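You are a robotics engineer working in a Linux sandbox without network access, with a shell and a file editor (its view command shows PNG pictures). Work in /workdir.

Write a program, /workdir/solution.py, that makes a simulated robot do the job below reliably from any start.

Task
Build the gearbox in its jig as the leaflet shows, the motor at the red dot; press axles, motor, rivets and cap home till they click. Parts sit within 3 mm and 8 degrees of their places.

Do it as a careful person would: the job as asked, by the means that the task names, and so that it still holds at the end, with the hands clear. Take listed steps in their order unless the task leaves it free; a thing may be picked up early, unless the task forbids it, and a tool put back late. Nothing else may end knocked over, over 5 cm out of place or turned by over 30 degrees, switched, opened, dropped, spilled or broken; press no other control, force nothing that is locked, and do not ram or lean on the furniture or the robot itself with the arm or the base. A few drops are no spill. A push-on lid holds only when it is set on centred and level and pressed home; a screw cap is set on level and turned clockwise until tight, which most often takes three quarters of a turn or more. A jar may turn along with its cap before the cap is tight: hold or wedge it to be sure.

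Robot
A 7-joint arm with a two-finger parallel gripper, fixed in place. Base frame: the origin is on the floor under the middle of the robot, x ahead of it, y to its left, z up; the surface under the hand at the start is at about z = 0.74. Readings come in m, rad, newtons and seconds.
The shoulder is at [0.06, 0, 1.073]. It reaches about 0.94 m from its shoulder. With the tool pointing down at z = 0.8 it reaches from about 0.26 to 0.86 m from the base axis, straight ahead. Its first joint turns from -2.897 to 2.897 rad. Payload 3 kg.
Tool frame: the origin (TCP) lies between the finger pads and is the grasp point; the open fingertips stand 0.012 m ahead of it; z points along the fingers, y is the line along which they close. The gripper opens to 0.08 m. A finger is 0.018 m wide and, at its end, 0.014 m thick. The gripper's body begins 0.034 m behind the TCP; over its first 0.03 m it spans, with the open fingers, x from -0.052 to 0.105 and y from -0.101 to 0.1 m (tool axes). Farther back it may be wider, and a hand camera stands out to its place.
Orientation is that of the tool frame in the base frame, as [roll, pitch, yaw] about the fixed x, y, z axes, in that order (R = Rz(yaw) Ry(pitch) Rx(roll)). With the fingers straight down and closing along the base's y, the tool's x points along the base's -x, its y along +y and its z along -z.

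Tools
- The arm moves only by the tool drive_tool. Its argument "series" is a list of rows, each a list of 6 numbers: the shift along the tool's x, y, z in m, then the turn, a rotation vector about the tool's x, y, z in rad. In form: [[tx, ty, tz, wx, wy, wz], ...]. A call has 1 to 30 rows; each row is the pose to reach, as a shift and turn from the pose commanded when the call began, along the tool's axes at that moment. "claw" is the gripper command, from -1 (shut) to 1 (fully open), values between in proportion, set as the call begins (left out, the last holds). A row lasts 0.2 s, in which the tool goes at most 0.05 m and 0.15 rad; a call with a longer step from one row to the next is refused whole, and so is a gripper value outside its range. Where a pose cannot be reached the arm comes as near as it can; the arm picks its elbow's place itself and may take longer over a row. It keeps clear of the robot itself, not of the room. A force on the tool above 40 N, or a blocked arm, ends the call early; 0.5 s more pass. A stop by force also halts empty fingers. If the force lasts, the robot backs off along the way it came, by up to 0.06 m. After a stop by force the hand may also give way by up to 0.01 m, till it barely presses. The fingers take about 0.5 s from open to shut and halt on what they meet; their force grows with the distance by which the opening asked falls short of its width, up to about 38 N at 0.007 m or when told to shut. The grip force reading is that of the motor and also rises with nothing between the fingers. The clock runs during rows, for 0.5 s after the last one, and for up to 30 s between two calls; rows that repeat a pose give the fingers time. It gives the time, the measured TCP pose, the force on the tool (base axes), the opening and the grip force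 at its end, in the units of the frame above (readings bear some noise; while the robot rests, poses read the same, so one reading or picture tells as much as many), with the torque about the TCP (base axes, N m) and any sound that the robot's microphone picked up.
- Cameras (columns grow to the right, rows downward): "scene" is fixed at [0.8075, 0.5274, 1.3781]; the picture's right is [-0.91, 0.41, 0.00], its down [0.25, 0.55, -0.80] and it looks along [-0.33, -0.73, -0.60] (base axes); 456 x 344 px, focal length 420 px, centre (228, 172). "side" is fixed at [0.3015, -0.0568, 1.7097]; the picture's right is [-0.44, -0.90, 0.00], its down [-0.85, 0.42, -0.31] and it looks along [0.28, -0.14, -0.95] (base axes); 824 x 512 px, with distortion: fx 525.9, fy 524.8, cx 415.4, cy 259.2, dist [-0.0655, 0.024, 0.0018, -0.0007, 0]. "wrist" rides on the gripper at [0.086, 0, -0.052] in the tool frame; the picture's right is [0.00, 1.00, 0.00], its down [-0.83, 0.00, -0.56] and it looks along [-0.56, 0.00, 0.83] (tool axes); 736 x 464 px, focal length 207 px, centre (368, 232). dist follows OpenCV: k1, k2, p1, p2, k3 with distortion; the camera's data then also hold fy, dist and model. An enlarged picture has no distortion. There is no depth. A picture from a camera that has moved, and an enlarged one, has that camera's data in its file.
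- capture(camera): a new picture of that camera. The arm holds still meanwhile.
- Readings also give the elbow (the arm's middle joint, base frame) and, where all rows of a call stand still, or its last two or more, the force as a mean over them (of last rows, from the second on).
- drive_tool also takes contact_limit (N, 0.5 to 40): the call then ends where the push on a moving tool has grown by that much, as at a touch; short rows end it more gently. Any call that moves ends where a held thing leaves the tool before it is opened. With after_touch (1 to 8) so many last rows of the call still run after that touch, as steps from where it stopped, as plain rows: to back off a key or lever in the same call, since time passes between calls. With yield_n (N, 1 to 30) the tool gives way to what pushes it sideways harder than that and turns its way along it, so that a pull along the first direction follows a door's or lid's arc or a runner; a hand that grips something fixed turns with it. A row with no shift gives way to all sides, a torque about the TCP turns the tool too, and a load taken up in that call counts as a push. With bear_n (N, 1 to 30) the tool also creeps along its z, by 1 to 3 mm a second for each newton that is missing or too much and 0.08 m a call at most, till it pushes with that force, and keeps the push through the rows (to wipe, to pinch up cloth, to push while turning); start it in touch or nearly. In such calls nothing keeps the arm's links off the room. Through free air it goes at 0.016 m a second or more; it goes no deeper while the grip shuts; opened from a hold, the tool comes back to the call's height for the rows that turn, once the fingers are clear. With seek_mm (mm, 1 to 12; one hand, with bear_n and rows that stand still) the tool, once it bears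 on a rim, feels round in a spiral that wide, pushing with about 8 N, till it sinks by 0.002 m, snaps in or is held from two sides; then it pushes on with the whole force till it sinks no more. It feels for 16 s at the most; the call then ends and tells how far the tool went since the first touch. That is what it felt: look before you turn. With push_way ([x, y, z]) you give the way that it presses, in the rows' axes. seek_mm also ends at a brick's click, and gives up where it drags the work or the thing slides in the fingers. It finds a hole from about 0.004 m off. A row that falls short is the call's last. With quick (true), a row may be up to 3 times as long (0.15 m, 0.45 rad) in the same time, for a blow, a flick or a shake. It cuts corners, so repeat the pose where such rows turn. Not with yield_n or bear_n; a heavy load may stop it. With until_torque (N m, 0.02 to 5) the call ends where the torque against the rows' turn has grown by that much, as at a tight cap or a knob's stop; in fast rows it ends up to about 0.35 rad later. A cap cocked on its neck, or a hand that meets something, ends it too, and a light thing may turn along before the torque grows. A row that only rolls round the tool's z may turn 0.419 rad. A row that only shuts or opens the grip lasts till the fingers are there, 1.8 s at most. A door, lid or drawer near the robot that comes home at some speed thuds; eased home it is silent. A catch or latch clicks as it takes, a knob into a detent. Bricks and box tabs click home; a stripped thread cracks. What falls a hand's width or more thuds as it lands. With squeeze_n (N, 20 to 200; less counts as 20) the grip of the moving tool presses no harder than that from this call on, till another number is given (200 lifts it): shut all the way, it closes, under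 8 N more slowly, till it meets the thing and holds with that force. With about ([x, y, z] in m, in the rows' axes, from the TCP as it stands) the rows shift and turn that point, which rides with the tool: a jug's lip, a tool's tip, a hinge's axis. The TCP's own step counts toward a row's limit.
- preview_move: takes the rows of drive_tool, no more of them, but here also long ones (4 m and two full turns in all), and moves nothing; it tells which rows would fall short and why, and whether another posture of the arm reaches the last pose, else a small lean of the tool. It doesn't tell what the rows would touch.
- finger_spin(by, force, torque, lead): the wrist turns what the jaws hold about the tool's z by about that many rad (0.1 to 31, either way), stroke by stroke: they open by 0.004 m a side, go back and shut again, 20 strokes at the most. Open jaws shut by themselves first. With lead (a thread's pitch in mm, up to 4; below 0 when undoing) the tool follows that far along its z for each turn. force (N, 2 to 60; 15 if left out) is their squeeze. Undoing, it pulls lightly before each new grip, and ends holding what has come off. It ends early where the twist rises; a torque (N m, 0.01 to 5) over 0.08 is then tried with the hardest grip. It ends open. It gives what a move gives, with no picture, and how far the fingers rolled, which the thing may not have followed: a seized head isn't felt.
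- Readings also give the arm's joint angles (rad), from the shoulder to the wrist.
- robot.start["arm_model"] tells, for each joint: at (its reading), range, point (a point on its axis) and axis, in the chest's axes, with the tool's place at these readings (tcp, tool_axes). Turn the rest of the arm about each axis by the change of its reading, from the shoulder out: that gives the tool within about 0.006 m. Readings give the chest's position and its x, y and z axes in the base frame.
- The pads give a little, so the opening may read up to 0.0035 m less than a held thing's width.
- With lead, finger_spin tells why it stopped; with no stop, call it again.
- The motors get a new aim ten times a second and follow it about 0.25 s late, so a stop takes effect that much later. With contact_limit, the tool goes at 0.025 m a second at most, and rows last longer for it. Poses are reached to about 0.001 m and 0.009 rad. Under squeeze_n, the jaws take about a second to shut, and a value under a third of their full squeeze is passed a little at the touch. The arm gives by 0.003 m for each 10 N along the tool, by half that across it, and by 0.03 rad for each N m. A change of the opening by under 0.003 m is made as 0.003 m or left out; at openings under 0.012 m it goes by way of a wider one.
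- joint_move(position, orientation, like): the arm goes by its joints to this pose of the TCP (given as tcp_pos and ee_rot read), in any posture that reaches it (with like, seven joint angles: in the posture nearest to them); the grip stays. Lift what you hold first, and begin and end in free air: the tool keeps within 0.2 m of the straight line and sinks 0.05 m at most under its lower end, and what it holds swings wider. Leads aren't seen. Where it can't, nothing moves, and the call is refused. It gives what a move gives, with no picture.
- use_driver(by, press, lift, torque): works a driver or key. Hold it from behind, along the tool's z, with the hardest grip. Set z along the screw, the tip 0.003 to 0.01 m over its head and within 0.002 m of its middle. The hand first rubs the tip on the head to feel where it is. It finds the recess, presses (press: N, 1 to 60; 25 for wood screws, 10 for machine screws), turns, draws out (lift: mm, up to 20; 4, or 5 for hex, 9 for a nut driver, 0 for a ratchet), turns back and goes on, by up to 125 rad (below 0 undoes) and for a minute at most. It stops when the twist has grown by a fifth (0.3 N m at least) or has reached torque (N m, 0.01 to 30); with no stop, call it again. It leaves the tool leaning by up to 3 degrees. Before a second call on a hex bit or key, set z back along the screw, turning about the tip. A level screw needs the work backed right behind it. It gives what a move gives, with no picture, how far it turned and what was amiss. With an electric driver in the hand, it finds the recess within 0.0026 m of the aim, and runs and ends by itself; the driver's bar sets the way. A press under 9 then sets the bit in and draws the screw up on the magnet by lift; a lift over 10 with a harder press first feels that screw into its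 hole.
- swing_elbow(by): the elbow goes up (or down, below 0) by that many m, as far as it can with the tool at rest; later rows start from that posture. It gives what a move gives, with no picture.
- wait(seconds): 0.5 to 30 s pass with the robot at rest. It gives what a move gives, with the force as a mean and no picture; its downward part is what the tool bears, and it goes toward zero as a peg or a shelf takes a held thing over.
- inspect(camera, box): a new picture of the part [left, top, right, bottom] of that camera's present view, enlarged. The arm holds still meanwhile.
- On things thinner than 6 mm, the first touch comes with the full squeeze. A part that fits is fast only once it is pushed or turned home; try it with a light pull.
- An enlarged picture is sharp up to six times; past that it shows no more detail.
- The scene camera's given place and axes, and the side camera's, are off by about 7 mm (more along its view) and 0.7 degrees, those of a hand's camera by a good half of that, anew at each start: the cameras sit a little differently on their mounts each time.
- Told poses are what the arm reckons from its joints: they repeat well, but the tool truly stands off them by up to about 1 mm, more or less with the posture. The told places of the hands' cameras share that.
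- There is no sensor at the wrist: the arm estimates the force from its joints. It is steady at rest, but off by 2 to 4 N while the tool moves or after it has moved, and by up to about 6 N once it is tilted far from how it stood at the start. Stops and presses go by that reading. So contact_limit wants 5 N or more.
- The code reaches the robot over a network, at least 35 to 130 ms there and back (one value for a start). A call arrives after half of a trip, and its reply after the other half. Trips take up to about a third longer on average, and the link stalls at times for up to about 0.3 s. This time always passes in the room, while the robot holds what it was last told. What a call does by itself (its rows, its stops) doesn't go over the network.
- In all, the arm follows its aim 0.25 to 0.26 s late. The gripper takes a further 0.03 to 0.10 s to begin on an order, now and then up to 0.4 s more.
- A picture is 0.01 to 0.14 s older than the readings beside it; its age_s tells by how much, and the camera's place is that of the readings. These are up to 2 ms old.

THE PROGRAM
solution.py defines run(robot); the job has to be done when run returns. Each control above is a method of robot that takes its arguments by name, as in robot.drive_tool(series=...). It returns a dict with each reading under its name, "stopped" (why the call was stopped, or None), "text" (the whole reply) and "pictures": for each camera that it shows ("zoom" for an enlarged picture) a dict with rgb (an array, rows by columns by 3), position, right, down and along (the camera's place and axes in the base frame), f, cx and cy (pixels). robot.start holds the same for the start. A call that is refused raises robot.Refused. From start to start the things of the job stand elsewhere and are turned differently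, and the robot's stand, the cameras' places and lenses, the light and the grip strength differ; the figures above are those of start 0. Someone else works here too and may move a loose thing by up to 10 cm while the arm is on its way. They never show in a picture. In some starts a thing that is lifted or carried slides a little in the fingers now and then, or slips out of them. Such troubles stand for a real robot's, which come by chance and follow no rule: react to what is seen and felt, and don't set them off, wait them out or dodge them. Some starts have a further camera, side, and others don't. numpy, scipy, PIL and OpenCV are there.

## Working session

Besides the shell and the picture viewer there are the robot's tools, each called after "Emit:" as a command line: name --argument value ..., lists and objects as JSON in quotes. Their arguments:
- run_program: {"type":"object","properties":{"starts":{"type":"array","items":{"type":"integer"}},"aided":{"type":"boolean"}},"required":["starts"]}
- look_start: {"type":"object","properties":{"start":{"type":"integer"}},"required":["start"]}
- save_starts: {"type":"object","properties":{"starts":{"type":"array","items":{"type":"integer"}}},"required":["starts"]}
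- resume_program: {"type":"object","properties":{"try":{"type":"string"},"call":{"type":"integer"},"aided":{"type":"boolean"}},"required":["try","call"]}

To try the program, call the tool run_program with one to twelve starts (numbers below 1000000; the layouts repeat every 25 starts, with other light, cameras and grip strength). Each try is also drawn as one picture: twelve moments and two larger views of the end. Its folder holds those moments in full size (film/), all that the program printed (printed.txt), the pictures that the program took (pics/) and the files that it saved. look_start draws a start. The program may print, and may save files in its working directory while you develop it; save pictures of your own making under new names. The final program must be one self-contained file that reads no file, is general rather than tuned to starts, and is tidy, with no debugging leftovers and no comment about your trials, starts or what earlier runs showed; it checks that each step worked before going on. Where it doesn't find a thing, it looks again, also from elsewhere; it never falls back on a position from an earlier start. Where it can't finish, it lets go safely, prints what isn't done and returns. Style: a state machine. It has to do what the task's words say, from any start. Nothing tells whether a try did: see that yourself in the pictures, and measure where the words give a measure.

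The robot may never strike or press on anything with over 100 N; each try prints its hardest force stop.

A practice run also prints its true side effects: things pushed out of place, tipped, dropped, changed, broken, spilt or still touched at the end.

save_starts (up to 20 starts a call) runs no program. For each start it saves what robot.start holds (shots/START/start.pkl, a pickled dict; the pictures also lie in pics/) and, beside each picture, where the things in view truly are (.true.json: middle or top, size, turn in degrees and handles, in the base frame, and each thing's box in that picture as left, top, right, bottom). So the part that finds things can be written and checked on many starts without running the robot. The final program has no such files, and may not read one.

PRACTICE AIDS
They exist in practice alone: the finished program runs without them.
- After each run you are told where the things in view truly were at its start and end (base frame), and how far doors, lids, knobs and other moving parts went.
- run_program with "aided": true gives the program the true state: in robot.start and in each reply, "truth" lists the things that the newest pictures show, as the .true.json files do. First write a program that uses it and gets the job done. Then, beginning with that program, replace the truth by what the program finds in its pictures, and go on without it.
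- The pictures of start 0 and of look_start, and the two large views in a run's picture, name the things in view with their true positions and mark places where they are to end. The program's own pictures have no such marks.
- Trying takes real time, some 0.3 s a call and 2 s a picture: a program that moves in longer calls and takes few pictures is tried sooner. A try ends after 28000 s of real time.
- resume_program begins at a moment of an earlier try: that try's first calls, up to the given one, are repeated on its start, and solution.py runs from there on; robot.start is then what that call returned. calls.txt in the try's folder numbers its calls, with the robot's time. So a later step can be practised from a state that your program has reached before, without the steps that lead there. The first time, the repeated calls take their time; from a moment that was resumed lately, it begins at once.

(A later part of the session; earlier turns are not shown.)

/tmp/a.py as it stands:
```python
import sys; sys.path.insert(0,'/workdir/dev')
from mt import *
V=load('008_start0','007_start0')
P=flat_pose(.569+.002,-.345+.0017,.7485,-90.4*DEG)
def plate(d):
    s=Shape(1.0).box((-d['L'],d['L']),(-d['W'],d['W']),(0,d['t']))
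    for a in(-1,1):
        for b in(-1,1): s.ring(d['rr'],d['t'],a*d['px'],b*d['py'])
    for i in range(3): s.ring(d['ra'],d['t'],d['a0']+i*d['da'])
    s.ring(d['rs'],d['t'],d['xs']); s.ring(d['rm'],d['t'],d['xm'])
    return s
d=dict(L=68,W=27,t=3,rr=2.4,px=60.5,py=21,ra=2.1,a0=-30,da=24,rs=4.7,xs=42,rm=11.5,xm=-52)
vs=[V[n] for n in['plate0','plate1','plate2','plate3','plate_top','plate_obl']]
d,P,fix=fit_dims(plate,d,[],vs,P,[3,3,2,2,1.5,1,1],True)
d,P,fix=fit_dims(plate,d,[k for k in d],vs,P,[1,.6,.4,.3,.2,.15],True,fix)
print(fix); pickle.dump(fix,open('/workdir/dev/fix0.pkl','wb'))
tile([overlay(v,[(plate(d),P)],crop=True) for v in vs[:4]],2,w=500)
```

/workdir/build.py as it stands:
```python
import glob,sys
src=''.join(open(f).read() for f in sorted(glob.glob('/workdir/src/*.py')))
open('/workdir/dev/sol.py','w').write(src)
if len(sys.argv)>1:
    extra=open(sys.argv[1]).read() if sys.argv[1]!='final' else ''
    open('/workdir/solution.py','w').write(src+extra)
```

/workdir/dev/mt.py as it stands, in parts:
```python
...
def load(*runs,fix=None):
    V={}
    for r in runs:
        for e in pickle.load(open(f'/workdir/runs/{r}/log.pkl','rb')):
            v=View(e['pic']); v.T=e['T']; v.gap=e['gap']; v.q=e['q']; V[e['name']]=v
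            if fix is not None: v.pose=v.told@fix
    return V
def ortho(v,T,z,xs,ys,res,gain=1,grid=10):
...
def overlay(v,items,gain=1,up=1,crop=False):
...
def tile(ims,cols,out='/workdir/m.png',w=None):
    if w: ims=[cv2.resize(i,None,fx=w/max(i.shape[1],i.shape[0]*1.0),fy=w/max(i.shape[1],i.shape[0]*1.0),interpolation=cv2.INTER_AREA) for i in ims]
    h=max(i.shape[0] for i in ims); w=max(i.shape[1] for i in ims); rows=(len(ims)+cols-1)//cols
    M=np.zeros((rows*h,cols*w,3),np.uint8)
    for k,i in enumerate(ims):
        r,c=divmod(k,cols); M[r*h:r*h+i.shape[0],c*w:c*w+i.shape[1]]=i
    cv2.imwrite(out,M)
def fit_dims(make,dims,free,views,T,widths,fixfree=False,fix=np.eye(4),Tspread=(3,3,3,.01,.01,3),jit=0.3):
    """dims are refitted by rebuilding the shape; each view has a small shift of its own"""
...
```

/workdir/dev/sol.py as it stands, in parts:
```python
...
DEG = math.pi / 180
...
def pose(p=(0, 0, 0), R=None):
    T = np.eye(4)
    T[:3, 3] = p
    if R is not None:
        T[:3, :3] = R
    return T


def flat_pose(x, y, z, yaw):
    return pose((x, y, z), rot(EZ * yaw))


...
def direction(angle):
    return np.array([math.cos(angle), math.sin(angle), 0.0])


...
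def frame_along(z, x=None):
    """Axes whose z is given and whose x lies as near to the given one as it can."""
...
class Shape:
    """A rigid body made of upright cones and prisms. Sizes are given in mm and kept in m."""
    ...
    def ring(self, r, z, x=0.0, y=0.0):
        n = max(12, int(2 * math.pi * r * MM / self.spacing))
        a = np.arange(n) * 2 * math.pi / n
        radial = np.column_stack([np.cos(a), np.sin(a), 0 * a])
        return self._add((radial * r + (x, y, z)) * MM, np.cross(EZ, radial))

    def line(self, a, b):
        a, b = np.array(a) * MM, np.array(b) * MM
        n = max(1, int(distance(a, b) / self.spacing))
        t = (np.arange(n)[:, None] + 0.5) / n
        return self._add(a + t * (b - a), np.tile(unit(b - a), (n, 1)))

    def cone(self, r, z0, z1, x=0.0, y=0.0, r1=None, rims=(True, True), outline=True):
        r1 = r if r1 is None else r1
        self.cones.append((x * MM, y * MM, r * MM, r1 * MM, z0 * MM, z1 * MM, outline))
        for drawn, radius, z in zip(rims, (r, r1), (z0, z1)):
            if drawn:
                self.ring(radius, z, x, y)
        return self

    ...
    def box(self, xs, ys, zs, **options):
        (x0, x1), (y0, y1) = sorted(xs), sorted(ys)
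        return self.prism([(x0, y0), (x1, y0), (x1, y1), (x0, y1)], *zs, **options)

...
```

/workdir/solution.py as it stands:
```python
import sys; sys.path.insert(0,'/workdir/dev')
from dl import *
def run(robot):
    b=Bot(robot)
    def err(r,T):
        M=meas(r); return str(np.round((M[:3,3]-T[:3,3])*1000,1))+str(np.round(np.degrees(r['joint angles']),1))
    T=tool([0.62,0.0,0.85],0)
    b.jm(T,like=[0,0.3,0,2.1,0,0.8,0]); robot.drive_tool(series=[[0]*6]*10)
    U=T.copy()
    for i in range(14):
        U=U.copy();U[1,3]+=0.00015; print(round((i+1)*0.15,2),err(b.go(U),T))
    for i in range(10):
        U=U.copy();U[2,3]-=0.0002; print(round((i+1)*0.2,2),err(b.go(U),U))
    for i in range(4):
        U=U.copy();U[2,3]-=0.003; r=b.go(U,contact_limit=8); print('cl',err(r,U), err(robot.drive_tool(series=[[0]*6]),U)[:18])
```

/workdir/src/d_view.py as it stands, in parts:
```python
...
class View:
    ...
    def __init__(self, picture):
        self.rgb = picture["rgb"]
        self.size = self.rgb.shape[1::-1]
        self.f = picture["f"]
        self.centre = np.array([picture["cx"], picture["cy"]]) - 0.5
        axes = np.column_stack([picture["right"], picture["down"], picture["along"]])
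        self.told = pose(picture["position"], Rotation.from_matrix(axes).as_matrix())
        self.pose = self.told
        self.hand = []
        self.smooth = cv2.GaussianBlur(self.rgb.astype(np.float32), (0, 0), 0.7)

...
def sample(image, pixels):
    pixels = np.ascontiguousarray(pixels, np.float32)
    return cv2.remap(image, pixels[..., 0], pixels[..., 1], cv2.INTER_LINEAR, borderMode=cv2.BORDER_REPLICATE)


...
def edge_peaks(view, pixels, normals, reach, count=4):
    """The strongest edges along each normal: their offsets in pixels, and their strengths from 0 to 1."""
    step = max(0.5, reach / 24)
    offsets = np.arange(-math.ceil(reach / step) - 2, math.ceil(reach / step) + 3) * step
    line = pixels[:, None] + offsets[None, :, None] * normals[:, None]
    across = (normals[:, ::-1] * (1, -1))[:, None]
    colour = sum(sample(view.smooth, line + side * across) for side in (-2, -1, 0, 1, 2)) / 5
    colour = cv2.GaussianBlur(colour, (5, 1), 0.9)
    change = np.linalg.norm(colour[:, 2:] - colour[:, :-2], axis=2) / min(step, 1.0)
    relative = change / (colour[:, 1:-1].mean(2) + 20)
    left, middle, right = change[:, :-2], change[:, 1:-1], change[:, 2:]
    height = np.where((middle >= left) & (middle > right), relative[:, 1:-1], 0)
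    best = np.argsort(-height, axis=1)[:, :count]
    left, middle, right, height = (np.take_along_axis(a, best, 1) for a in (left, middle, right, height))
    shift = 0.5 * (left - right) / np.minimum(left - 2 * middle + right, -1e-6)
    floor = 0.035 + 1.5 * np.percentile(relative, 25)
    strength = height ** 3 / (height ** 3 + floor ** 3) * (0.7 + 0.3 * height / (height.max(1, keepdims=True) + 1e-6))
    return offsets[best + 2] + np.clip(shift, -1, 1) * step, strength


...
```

View /workdir/m.png

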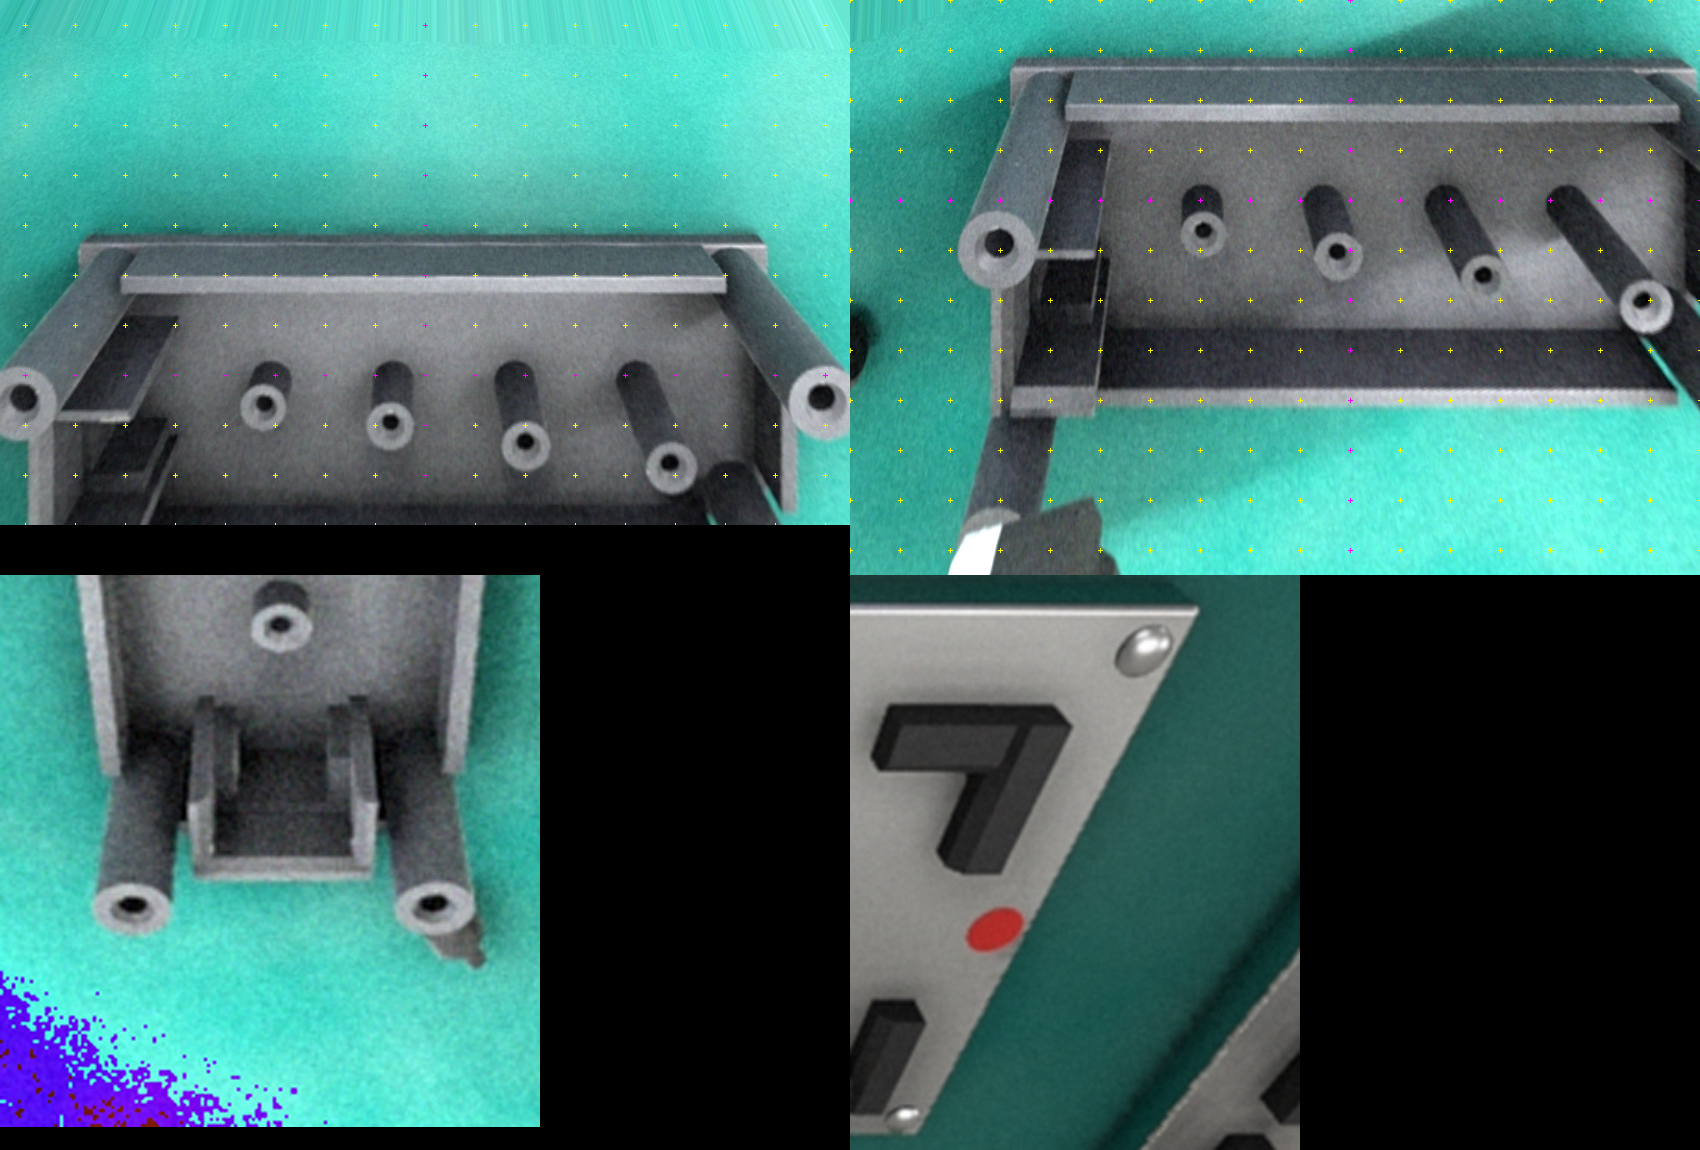

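```bash
cd /workdir; python3 - <<'E'
p='src/d_view.py'; s=open(p).read()
s=s.replace("self.smooth = cv2.GaussianBlur(self.rgb.astype(np.float32), (0, 0), 0.7)","self.light = cv2.GaussianBlur((self.rgb.astype(np.float32) / 255) ** 2.2, (0, 0), 0.7)")
s=s.replace("sample(view.smooth,","sample(view.light,")
s=s.replace("relative = change / (colour[:, 1:-1].mean(2) + 20)","level = colour[:, 1:-1].mean(2) + 1e-4\n    relative = change / (2.2 * (level + 0.08 * level ** 0.55))")
open(p,'w').write(s)
E
python3 build.py; sed -i 's/vs,P,\[1,.6,.4,.3,.2,.15\],True,fix)/vs,P,[1,.6,.4,.3,.2,.15],True,fix,(3,3,.3,.01,.01,3))/; s/\[k for k in d\]/[k for k in d if k not in ("da","px")]/' /tmp/a.py; python3 /tmp/a.py; cat > /tmp/b.py <<'E'
import sys; sys.path.insert(0,'/workdir/dev')
from mt import *
fix=pickle.load(open('/workdir/dev/fix0.pkl','rb'))
V=load('008_start0','007_start0',fix=fix)
C=flat_pose(.498,-.107,.74,71*DEG); J=flat_pose(.622,.047,.74,-89.7*DEG)
def case(d):
    s=Shape(1.0).box((-d['L'],d['L']),(-d['W'],d['W']),(0,d['f']))
    for b in(-1,1):
        s.box((-d['wl'],d['wl']),(b*d['wi'],b*d['W']),(d['f'],d['wh']),rims=(False,True))
        s.box((d['cx0'],d['cx1']),(b*d['cyi'],b*d['cyo']),(d['f'],d['ch']),rims=(False,True))
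        for a in(-1,1):
            s.cone(d['pr'],d['f'],d['ph'],a*d['px'],b*d['py']).ring(d['prc'],d['ph'],a*d['px'],b*d['py'])
    s.box((d['ei'],d['L']),(-d['el'],d['el']),(d['f'],d['wh']),rims=(False,True))
    s.box((d['cb'],d['cx0']),(-d['cyo'],d['cyo']),(d['f'],d['ch']),rims=(False,True))
    for i in range(4): s.cone(d['br'],d['f'],d['b%d'%i],-30+24*i).ring(d['brc'],d['b%d'%i],-30+24*i)
    return s
d=dict(L=68,W=27,f=3,wl=55,wi=24.5,wh=15,cx0=-60,cx1=-49,cyi=10.5,cyo=13,ch=26,pr=5,ph=34,px=60.5,py=21,prc=3,ei=65.5,el=15,cb=-63,br=4,brc=2.3,b0=9,b1=13,b2=17,b3=21)
vs=[V[n] for n in['case0','case1','case3','case_top','case_obl']]
d,C,_=fit_dims(case,d,[],vs,C,[2,1.5,1,1],fix=fix,Tspread=(3,3,.3,.01,.01,3))
d,C,_=fit_dims(case,d,list(d),vs,C,[1,1,.8,.6,.6,.4,.4,.3,.2,.15],fix=fix,Tspread=(3,3,.3,.01,.01,3))
ims=[overlay(v,[(case(d),C)],2.5,1.3,crop=True) for v in vs[3:]]
def jig(d):
    s=Shape(1.0).box((-d['L'],d['L']),(-d['W'],d['W']),(0,d['t']),rims=(False,True),uprights=()).ring(d['rd'],d['t'],d['xd'])
    for a in(-1,1):
        for b in(-1,1):
            s.box((a*d['xi'],a*d['xo']),(b*d['y0'],b*d['yo']),(d['t'],d['h']),rims=(True,False)).box((a*d['x0'],a*d['xi']),(b*d['yi'],b*d['yo']),(d['t'],d['h']),rims=(True,False))
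            s.line((a*d['xo'],b*d['y0'],d['H']),(a*d['xo'],b*d['yo'],d['H'])).line((a*d['x0'],b*d['yo'],d['H']),(a*d['xo'],b*d['yo'],d['H']))
            s.line((a*d['xi'],b*d['y0'],d['h']),(a*d['xi'],b*d['yi'],d['h'])).line((a*d['x0'],b*d['yi'],d['h']),(a*d['xi'],b*d['yi'],d['h']))
            s.line((a*d['xc'],b*d['y0'],d['H']),(a*d['xc'],b*d['yi'],d['H'])).line((a*d['x0'],b*d['yc'],d['H']),(a*d['xi'],b*d['yc'],d['H']))
    return s
d=dict(L=88,W=46,t=8,rd=4,xd=-83,xi=68.5,xo=74,y0=13,yo=33,x0=54,yi=27.5,h=13,H=17,xc=72,yc=31)
vs=[V[n] for n in['jig0','jig1','jig2','jig3','jig4','jig7']]
d,J,_=fit_dims(jig,d,[],vs,J,[3,2,1.5,1,1],fix=fix,Tspread=(3,3,.3,.01,.01,3))
d,J,_=fit_dims(jig,d,list(d),vs,J,[1,1,.8,.6,.6,.4,.4,.3,.2,.15],fix=fix,Tspread=(3,3,.1,.01,.01,3))
ims+=[overlay(v,[(jig(d),J)],1.2,2.5)[200:620,-700:] for v in (vs[1],vs[-1])]
tile(ims,2)
E
python3 /tmp/b.py
```

```text
met 0.96 
pose [ 569.055 -345.244  749.195] [ -0.001  -0.005 -90.428] jitter max 0.58
fix [-2.055 -1.953  1.214] [ 0.011  0.106 -0.063] sd [0.444 0.591 0.773] [0.069 0.127 0.158]
met 0.96 L=68.04(0.03) W=27.05(0.02) t=-0.00(0.02) rr=2.36(0.02) py=21.01(0.03) ra=2.03(0.03) a0=-30.05(0.04) rs=4.76(0.03) xs=41.97(0.05) rm=11.63(0.02) xm=-52.02(0.04)
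pose [ 569.153 -345.193  749.486] [ -0.     -0.009 -90.531] jitter max 0.65
fix [ 0.165 -1.529  1.982] [-0.055 -0.087  0.107] sd [0.292 0.234 0.284] [0.027 0.075 0.103]
[[ 1.    -0.001  0.    -0.002]
 [ 0.001  1.     0.001 -0.003]
 [-0.    -0.001  1.     0.003]
 [ 0.     0.     0.     1.   ]]
met 0.82 
pose [ 497.851 -107.151  737.365] [-0.001  0.004 71.031] jitter max 0.98
met 0.77 L=68.04(0.04) W=26.97(0.02) f=0.51(0.04) wl=54.94(0.05) wi=24.19(0.02) wh=10.49(0.04) cx0=-60.97(0.04) cx1=-48.10(0.03) cyi=10.27(0.02) cyo=13.03(0.02) ch=21.52(0.06) pr=5.47(0.01) ph=30.64(0.05) px=60.54(0.03) py=20.99(0.01) prc=2.02(0.02) ei=65.25(0.04) el=15.93(0.07) cb=-64.70(0.05) br=4.12(0.01) brc=2.44(0.02) b0=6.79(0.08) b1=10.82(0.07) b2=14.79(0.07) b3=18.82(0.07)
pose [ 497.792 -107.026  740.115] [-0.006  0.001 70.974] jitter max 0.84
met 0.79 
pose [620.922  47.942 737.624] [ -0.003  -0.    -89.747] jitter max 0.88
met 0.76 L=86.77(0.20) W=45.09(0.10) t=9.56(0.36) rd=3.93(0.04) xd=-82.01(0.20) xi=67.80(0.15) xo=74.97(0.17) y0=13.19(0.05) yo=34.33(0.08) x0=53.93(0.13) yi=26.98(0.06) h=9.73(0.36) H=15.19(0.34) xc=74.91(0.17) yc=29.20(0.07)
pose [620.517  47.72  737.615] [ -0.021  -0.035 -89.748] jitter max 0.9
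```

View /workdir/m.png

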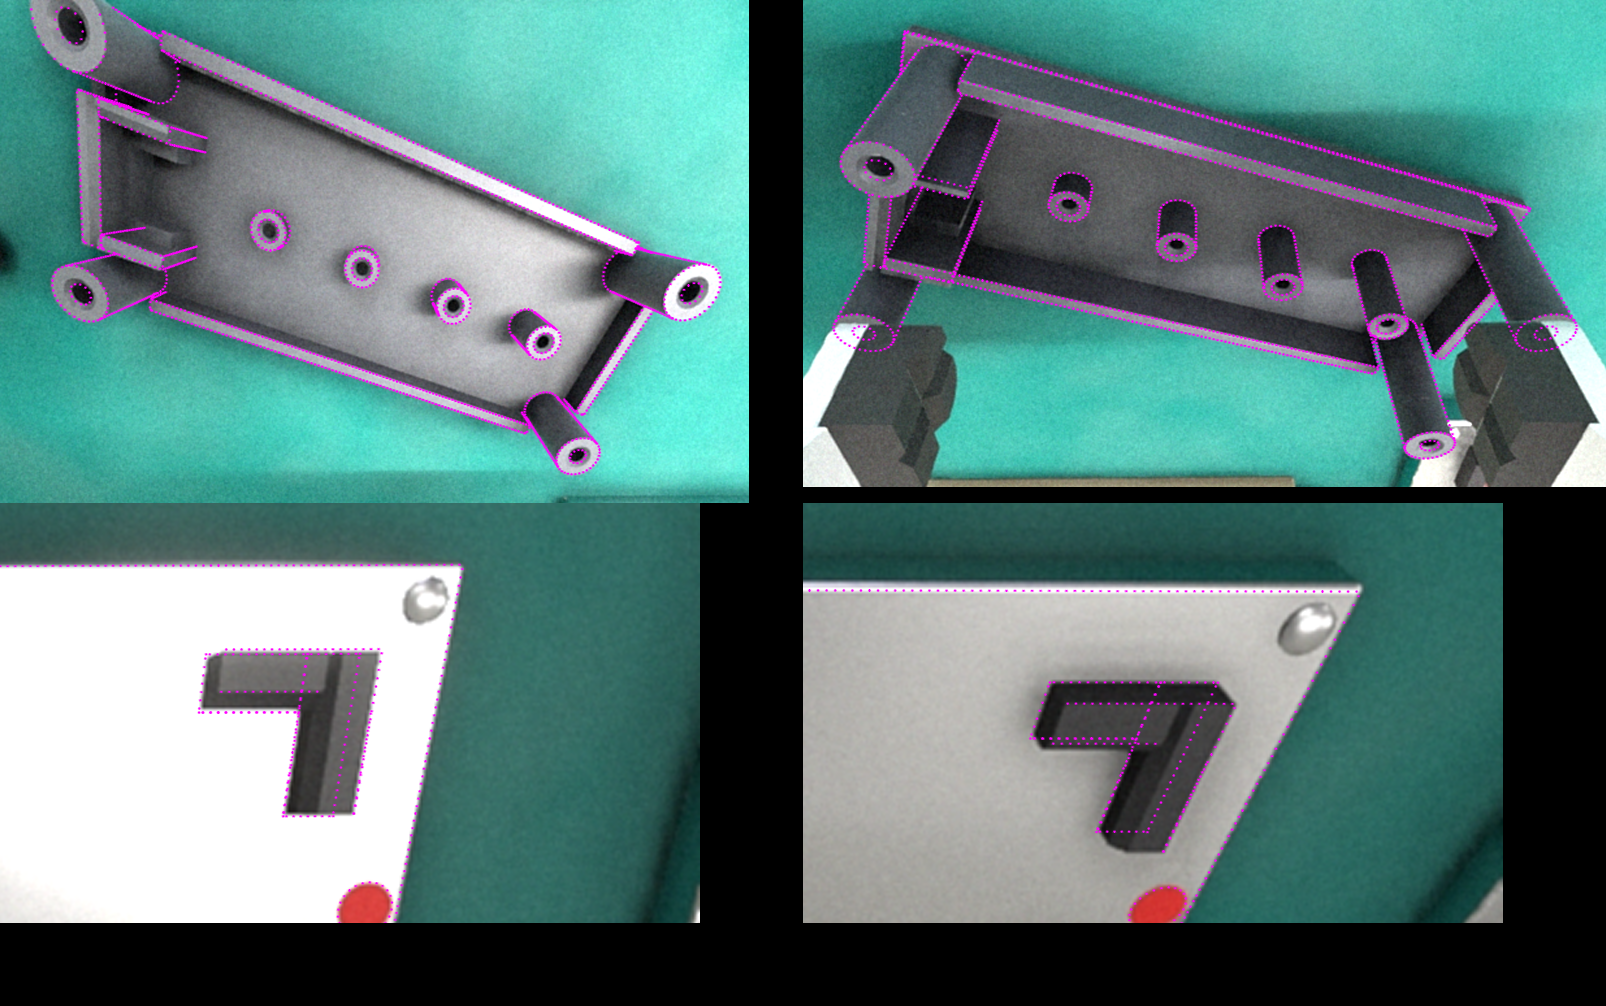

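```bash
cd /workdir; sed -i 's/("da","px")/("da","px","t")/; s/rr=2.4,px=60.5,py=21,ra=2.1,a0=-30,da=24,rs=4.7,xs=42,rm=11.5/rr=2.36,px=60.5,py=21,ra=2.03,a0=-30,da=24,rs=4.76,xs=42,rm=11.63/' /tmp/a.py; python3 /tmp/a.py; python3 - <<'E'
s=open('/tmp/b.py').read()
s=s.replace("d=dict(L=68,W=27,f=3,wl=55,wi=24.5,wh=15,cx0=-60,cx1=-49,cyi=10.5,cyo=13,ch=26,pr=5,ph=34,px=60.5,py=21,prc=3,ei=65.5,el=15,cb=-63,br=4,brc=2.3,b0=9,b1=13,b2=17,b3=21)","d=dict(L=68,W=27,f=4,wl=55,wi=24.2,wh=14,cx0=-61,cx1=-48,cyi=10.3,cyo=13,ch=25,pr=5.5,ph=34,px=60.5,py=21,prc=3.2,ei=65.2,el=16,cb=-64.7,br=4.1,brc=2.4,b0=10,b1=14,b2=18,b3=22)")
s=s.replace("fit_dims(case,d,list(d),vs,C,[1,1,.8,.6,.6,.4,.4,.3,.2,.15]","fit_dims(case,d,[k for k in d if k!='ph'],vs,C,[.4,.4,.3,.2,.15]")
a=s.index("def jig(d)")
s=s[:a]+'''def jig(d):
    s=Shape(1.0).box((-d['L'],d['L']),(-d['W'],d['W']),(0,d['t']),rims=(False,True),uprights=()).ring(d['rd'],d['t'],d['xd'])
    t,h,H=d['t'],d['t']+d['h'],d['t']+d['H']
    for a in(-1,1):
        for b in(-1,1):
            s.box((a*d['xi'],a*d['xo']),(b*d['y0'],b*d['yo']),(t,h),rims=(True,False),uprights=()).box((a*d['x0'],a*d['xi']),(b*d['yi'],b*d['yo']),(t,h),rims=(True,False),uprights=())
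            s.box((a*d['xc'],a*d['xo']),(b*d['y0'],b*d['yo']),(t,H),rims=(False,True),uprights=()).box((a*d['x0'],a*d['xi']),(b*d['yc'],b*d['yo']),(t,H),rims=(False,True),uprights=())
    return s
d=dict(L=87,W=45.2,t=8,rd=4,xd=-82.2,xi=68.3,xo=75.2,y0=13.2,yo=34.3,x0=54,yi=27.3,h=3,H=6,xc=70.3,yc=29.3)
vs=[V[n] for n in['jig0','jig1','jig2','jig3','jig4','jig7']]
J=flat_pose(.6207,.0478,.74,-89.75*DEG)
d,J,_=fit_dims(jig,d,[],vs,J,[2,1.5,1,1,.5],fix=fix,Tspread=(3,3,.3,.01,.01,3))
d,J,_=fit_dims(jig,d,[k for k in d if k not in('t','h')],vs,J,[.6,.4,.4,.3,.2,.15],fix=fix,Tspread=(3,3,1,.01,.01,3))
ims=[overlay(v,[(jig(d),J)],1.2,2.5)[200:620,-700:] for v in (vs[1],vs[-1])]
def board(d):
    s=Shape(1.0).box((-d['L'],d['L']),(-d['W'],d['W']),(0,6),rims=(False,True),uprights=())
    for i in range(4):
        s.cone(d['ar'],6,d['ah'],d['ax']+i*d['da'],d['ay']).ring(d['ai'],d['ah'],d['ax']+i*d['da'],d['ay'])
        s.cone(d['rr'],6,d['rh'],d['rx']+i*d['dr'],d['ry']).ring(d['ri'],d['rh'],d['rx']+i*d['dr'],d['ry'])
    s.cone(d['mr'],6,d['mh'],d['mx'],d['my']).ring(d['mi'],d['mh'],d['mx'],d['my'])
    s.cone(d['gr'],6,d['gh'],d['gx'],d['gy'])
    return s
B=flat_pose(.70+.0085,-.23+.001,.74,-89*DEG)
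d=dict(L=154,W=84,ar=5,ah=16,ax=-126,da=36,ay=-60,ai=2,rr=4,rh=16,rx=18,dr=36,ry=-60,ri=2.2,mr=9,mh=16,mx=-125,my=0,mi=6.2,gr=6,gh=14,gx=25,gy=56)
vs=[V[n] for n in['board0','board1','board2','board3','board4','board5','axle_top','axle_obl','roller_top','roller_obl','cap_top','cap_obl']]
d,B,_=fit_dims(board,d,['L','W'],vs,B,[4,3,2,1.5,1],fix=fix,Tspread=(3,3,.3,.01,.01,3))
d,B,_=fit_dims(board,d,list(d),vs,B,[2,2,1.5,1.5,1,1,.6,.4,.4,.3,.2,.15],fix=fix,Tspread=(3,3,1,.01,.01,3))
ims+=[overlay(v,[(board(d),B)],1.2,1) for v in (vs[1],vs[2],vs[7],vs[9])]
tile(ims,2)
'''
open('/tmp/b.py','w').write(s)
E
python3 /tmp/b.py
```

```text
met 0.96 
pose [ 569.048 -345.252  749.211] [ -0.001  -0.005 -90.426] jitter max 0.58
fix [-2.087 -1.963  1.189] [ 0.007  0.117 -0.065] sd [0.445 0.592 0.773] [0.07  0.127 0.158]
met 0.92 L=68.04(0.04) W=27.06(0.02) rr=2.36(0.02) py=21.01(0.03) ra=2.03(0.03) a0=-30.06(0.04) rs=4.76(0.03) xs=41.96(0.05) rm=11.63(0.02) xm=-52.02(0.04)
pose [ 569.085 -345.199  749.231] [ -0.005  -0.013 -90.497] jitter max 0.39
fix [ 0.26  -0.049 -0.341] [-0.046 -0.106  0.067] sd [0.315 0.24  0.284] [0.034 0.082 0.113]
[[ 1.    -0.     0.    -0.002]
 [ 0.     1.     0.001 -0.002]
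 [-0.    -0.001  1.     0.001]
 [ 0.     0.     0.     1.   ]]
met 0.89 
pose [ 497.757 -107.039  739.857] [-0.     0.002 71.036] jitter max 0.7
met 0.78 L=67.93(0.04) W=26.93(0.02) f=4.00(2.00) wl=54.94(0.04) wi=24.18(0.02) wh=13.71(0.02) cx0=-60.95(0.04) cx1=-48.09(0.03) cyi=10.26(0.02) cyo=13.03(0.02) ch=24.74(0.05) pr=5.47(0.01) px=60.53(0.03) py=20.99(0.01) prc=3.09(0.02) ei=65.23(0.04) el=15.93(0.07) cb=-64.68(0.05) br=4.13(0.01) brc=2.44(0.02) b0=10.00(0.07) b1=14.03(0.07) b2=18.00(0.06) b3=22.02(0.06)
pose [ 497.725 -106.971  740.169] [-0.014  0.003 71.017] jitter max 0.74
met 0.87 
pose [620.492  47.801 741.109] [ -0.012  -0.04  -89.712] jitter max 0.59
met 0.86 L=87.45(0.19) W=45.49(0.10) rd=3.95(0.04) xd=-82.62(0.19) xi=68.35(0.15) xo=75.32(0.17) y0=13.36(0.04) yo=34.40(0.08) x0=54.29(0.12) yi=27.43(0.07) H=6.13(0.04) xc=70.30(0.16) yc=29.35(0.07)
pose [620.572  47.89  740.747] [ -0.018  -0.079 -89.728] jitter max 0.51
met 0.76 L=156.45(0.05) W=86.07(0.03)
pose [ 708.154 -230.098  738.356] [ -0.036   0.006 -88.763] jitter max 2.22
met 0.75 L=154.87(0.11) W=84.90(0.06) ar=5.56(0.01) ah=9.51(0.04) ax=-126.26(0.10) da=36.03(0.03) ay=-57.89(0.05) ai=0.97(0.02) rr=4.42(0.01) rh=18.08(0.05) rx=17.90(0.04) dr=36.06(0.03) ry=-58.00(0.05) ri=2.41(0.02) mr=9.39(0.01) mh=17.03(0.04) mx=-125.14(0.09) my=-2.03(0.04) mi=6.36(0.02) gr=5.77(0.04) gh=13.79(0.13) gx=24.94(0.06) gy=55.14(0.09)
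pose [ 706.773 -229.684  740.163] [ -0.024  -0.03  -88.789] jitter max 1.48
```

View /workdir/m.png

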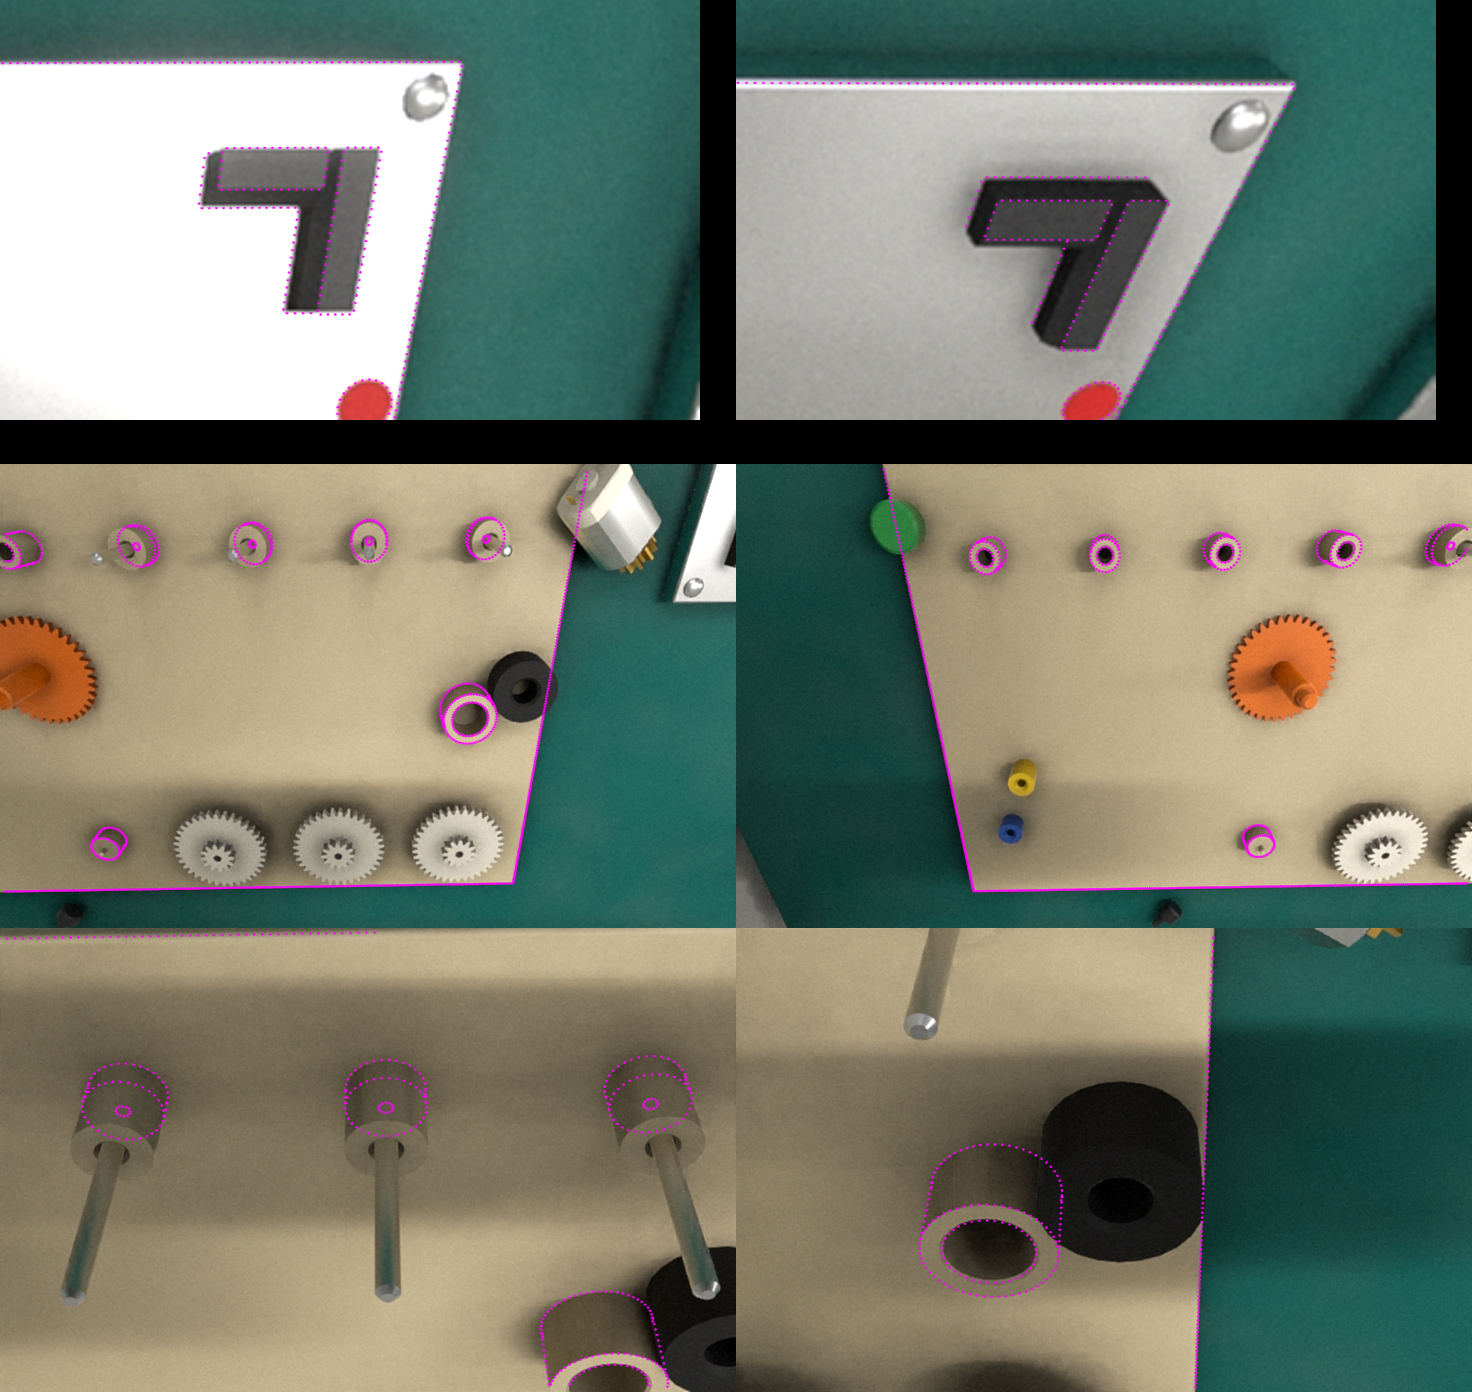

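```bash
cd /workdir
cat > /tmp/c.py <<'E'
import sys; sys.path.insert(0,'/workdir/dev')
from mt import *
fix=pickle.load(open('/workdir/dev/fix0.pkl','rb'))
V=load('008_start0','007_start0',fix=fix)
B=flat_pose(.70677,-.22968,.7402,-88.79*DEG)
ims=[]
def go(make,d,T,names,hold=(),sp=(2,2,.2,.01,.01,.01),gain=1.3,w0=[1.5,1,.7,.5],w1=[.7,.5,.4,.3,.2,.15,.1],jit=.15):
    vs=[V[n] for n in names]
    d,T,_=fit_dims(make,d,[],vs,T,w0,fix=fix,Tspread=sp,jit=jit)
    d,T,_=fit_dims(make,d,[k for k in d if k not in hold],vs,T,w1,fix=fix,Tspread=sp,jit=jit)
    for v in vs[:2]: ims.append(overlay(v,[(make(d),T)],gain,2,crop=True))
def axle(d): return Shape(.7).cone(d['cr'],0,d['ch']).ring(d['ci'],d['ch']).cone(d['r'],d['ch'],d['t']-d['c'],rims=(False,True)).ring(d['rt'],d['t'])
go(axle,dict(cr=5.6,ch=8,ci=2.4,r=1.5,t=31,c=.7,rt=.8),B@pose((-.09,-.058,.006)),['axle_obl','axle_top','board1','board3'])
def out(d): return Shape(.7).cone(d['R'],0,d['h'],rims=(False,False),outline=False).cone(d['r'],d['h'],d['s']).ring(d['rs'],d['s']+d['cs']).cone(d['r2'],d['s']+d['cs'],d['t']-d['c']).ring(d['rt'],d['t'])
go(out,dict(R=16,h=3.5,r=4,s=26.5,rs=3.4,cs=.6,r2=2.5,t=33,c=.8,rt=1.8),pose((.688,-.258,.7462)),['out_obl','out_top','board2','board5'],hold=('R',))
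def roller(d): return Shape(.7).cone(d['R'],0,d['h']).ring(d['ri'],d['h'])
go(roller,dict(R=10.5,h=12,ri=5),pose((.693,-.087,.7462)),['roller_obl','roller_top','board1'],gain=3)
def cap(d): return Shape(.7).cone(d['R'],0,d['h']-d['c']).ring(d['ri'],d['h'])
go(cap,dict(R=7,h=9,c=1,ri=6),pose((.643,-.383,.7462)),['cap_obl','cap_top','board2'])
def rivet(d): return Shape(.7).cone(d['r'],d['c2'],d['s'],rims=(True,False)).ring(d['rt'],0).cone(d['R'],d['s'],16-d['c']).ring(d['Rt'],16)
go(rivet,dict(r=1.8,c2=.9,s=8.5,rt=1,R=5,c=.8,Rt=4.2),pose((.493,-.225,.745),frame_along(direction(100*DEG))),['rivet_obl','rivet_top','case0','case1'],sp=(2,2,.5,5,5,5),gain=3)
def gear(d): return Shape(.7).ring(d['ri'],d['t'])
go(gear,dict(ri=1.7,t=7.5),B@pose((-.075,.055,.014)),['gear_obl','gear_top','board1','board3'])
tile(ims,6,w=260)
G=B@pose((-.075,.055,.014))
tile([ortho(V['gear_top'],G,3.2,(-20,20),(-20,20),.08,grid=5),ortho(V['gear_top'],G,7.5,(-20,20),(-20,20),.08,grid=5),ortho(V['gear_obl'],G,3.2,(-20,20),(-20,20),.08,grid=5)],3,'/workdir/m2.png')
E
python3 /tmp/c.py
```

```text
met 0.71 
pose [ 647.781 -140.505  746.415] [  0.    -0.   -88.79] jitter max 0.57
met 0.77 cr=5.48(0.01) ch=10.98(0.07) ci=2.36(0.02) r=1.51(0.01) t=31.98(1.41) c=-0.28(1.41) rt=0.80(2.00)
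pose [ 647.436 -140.72   746.119] [  0.     -0.002 -88.79 ] jitter max 0.92
met 0.73 
pose [ 688.465 -257.315  745.95 ] [-0.001 -0.    -0.   ] jitter max 0.85
met 0.61 h=2.39(0.29) r=3.86(0.01) s=27.81(0.26) rs=3.32(0.02) cs=0.26(0.06) r2=2.55(0.02) t=32.06(0.26) c=0.00(0.06) rt=2.53(0.02)
pose [ 688.443 -257.284  745.942] [-0.003 -0.002  0.   ] jitter max 0.92
met 0.72 
pose [691.629 -87.112 746.659] [ 0. -0. -0.] jitter max 0.41
met 0.73 R=10.91(0.02) h=11.90(0.05) ri=4.27(0.02)
pose [692.085 -87.072 746.307] [-0.    -0.003 -0.   ] jitter max 0.64
met 0.79 
pose [ 643.3   -383.545  746.333] [-0. -0.  0.] jitter max 0.65
met 0.74 R=6.93(0.01) h=8.03(0.06) c=-0.00(0.05) ri=6.94(0.02)
pose [ 643.235 -383.487  746.466] [-0.001 -0.001 -0.   ] jitter max 0.74
met 0.75 
pose [ 493.983 -224.923  745.591] [-90.986  -7.617   7.454] jitter max 0.29
met 0.6 r=1.81(0.02) c2=0.75(0.04) s=8.97(0.03) rt=0.39(0.14) R=4.73(0.02) c=0.05(0.03) Rt=4.26(0.06)
pose [ 493.855 -225.125  745.662] [-91.455  -7.15    6.914] jitter max 0.4
met 0.88 
pose [ 760.6   -153.627  754.185] [ -0.     0.   -88.79] jitter max 0.12
met 0.76 ri=1.69(0.04) t=7.12(0.46)
pose [ 761.047 -153.77   754.181] [ -0.     0.   -88.79] jitter max 0.12
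```

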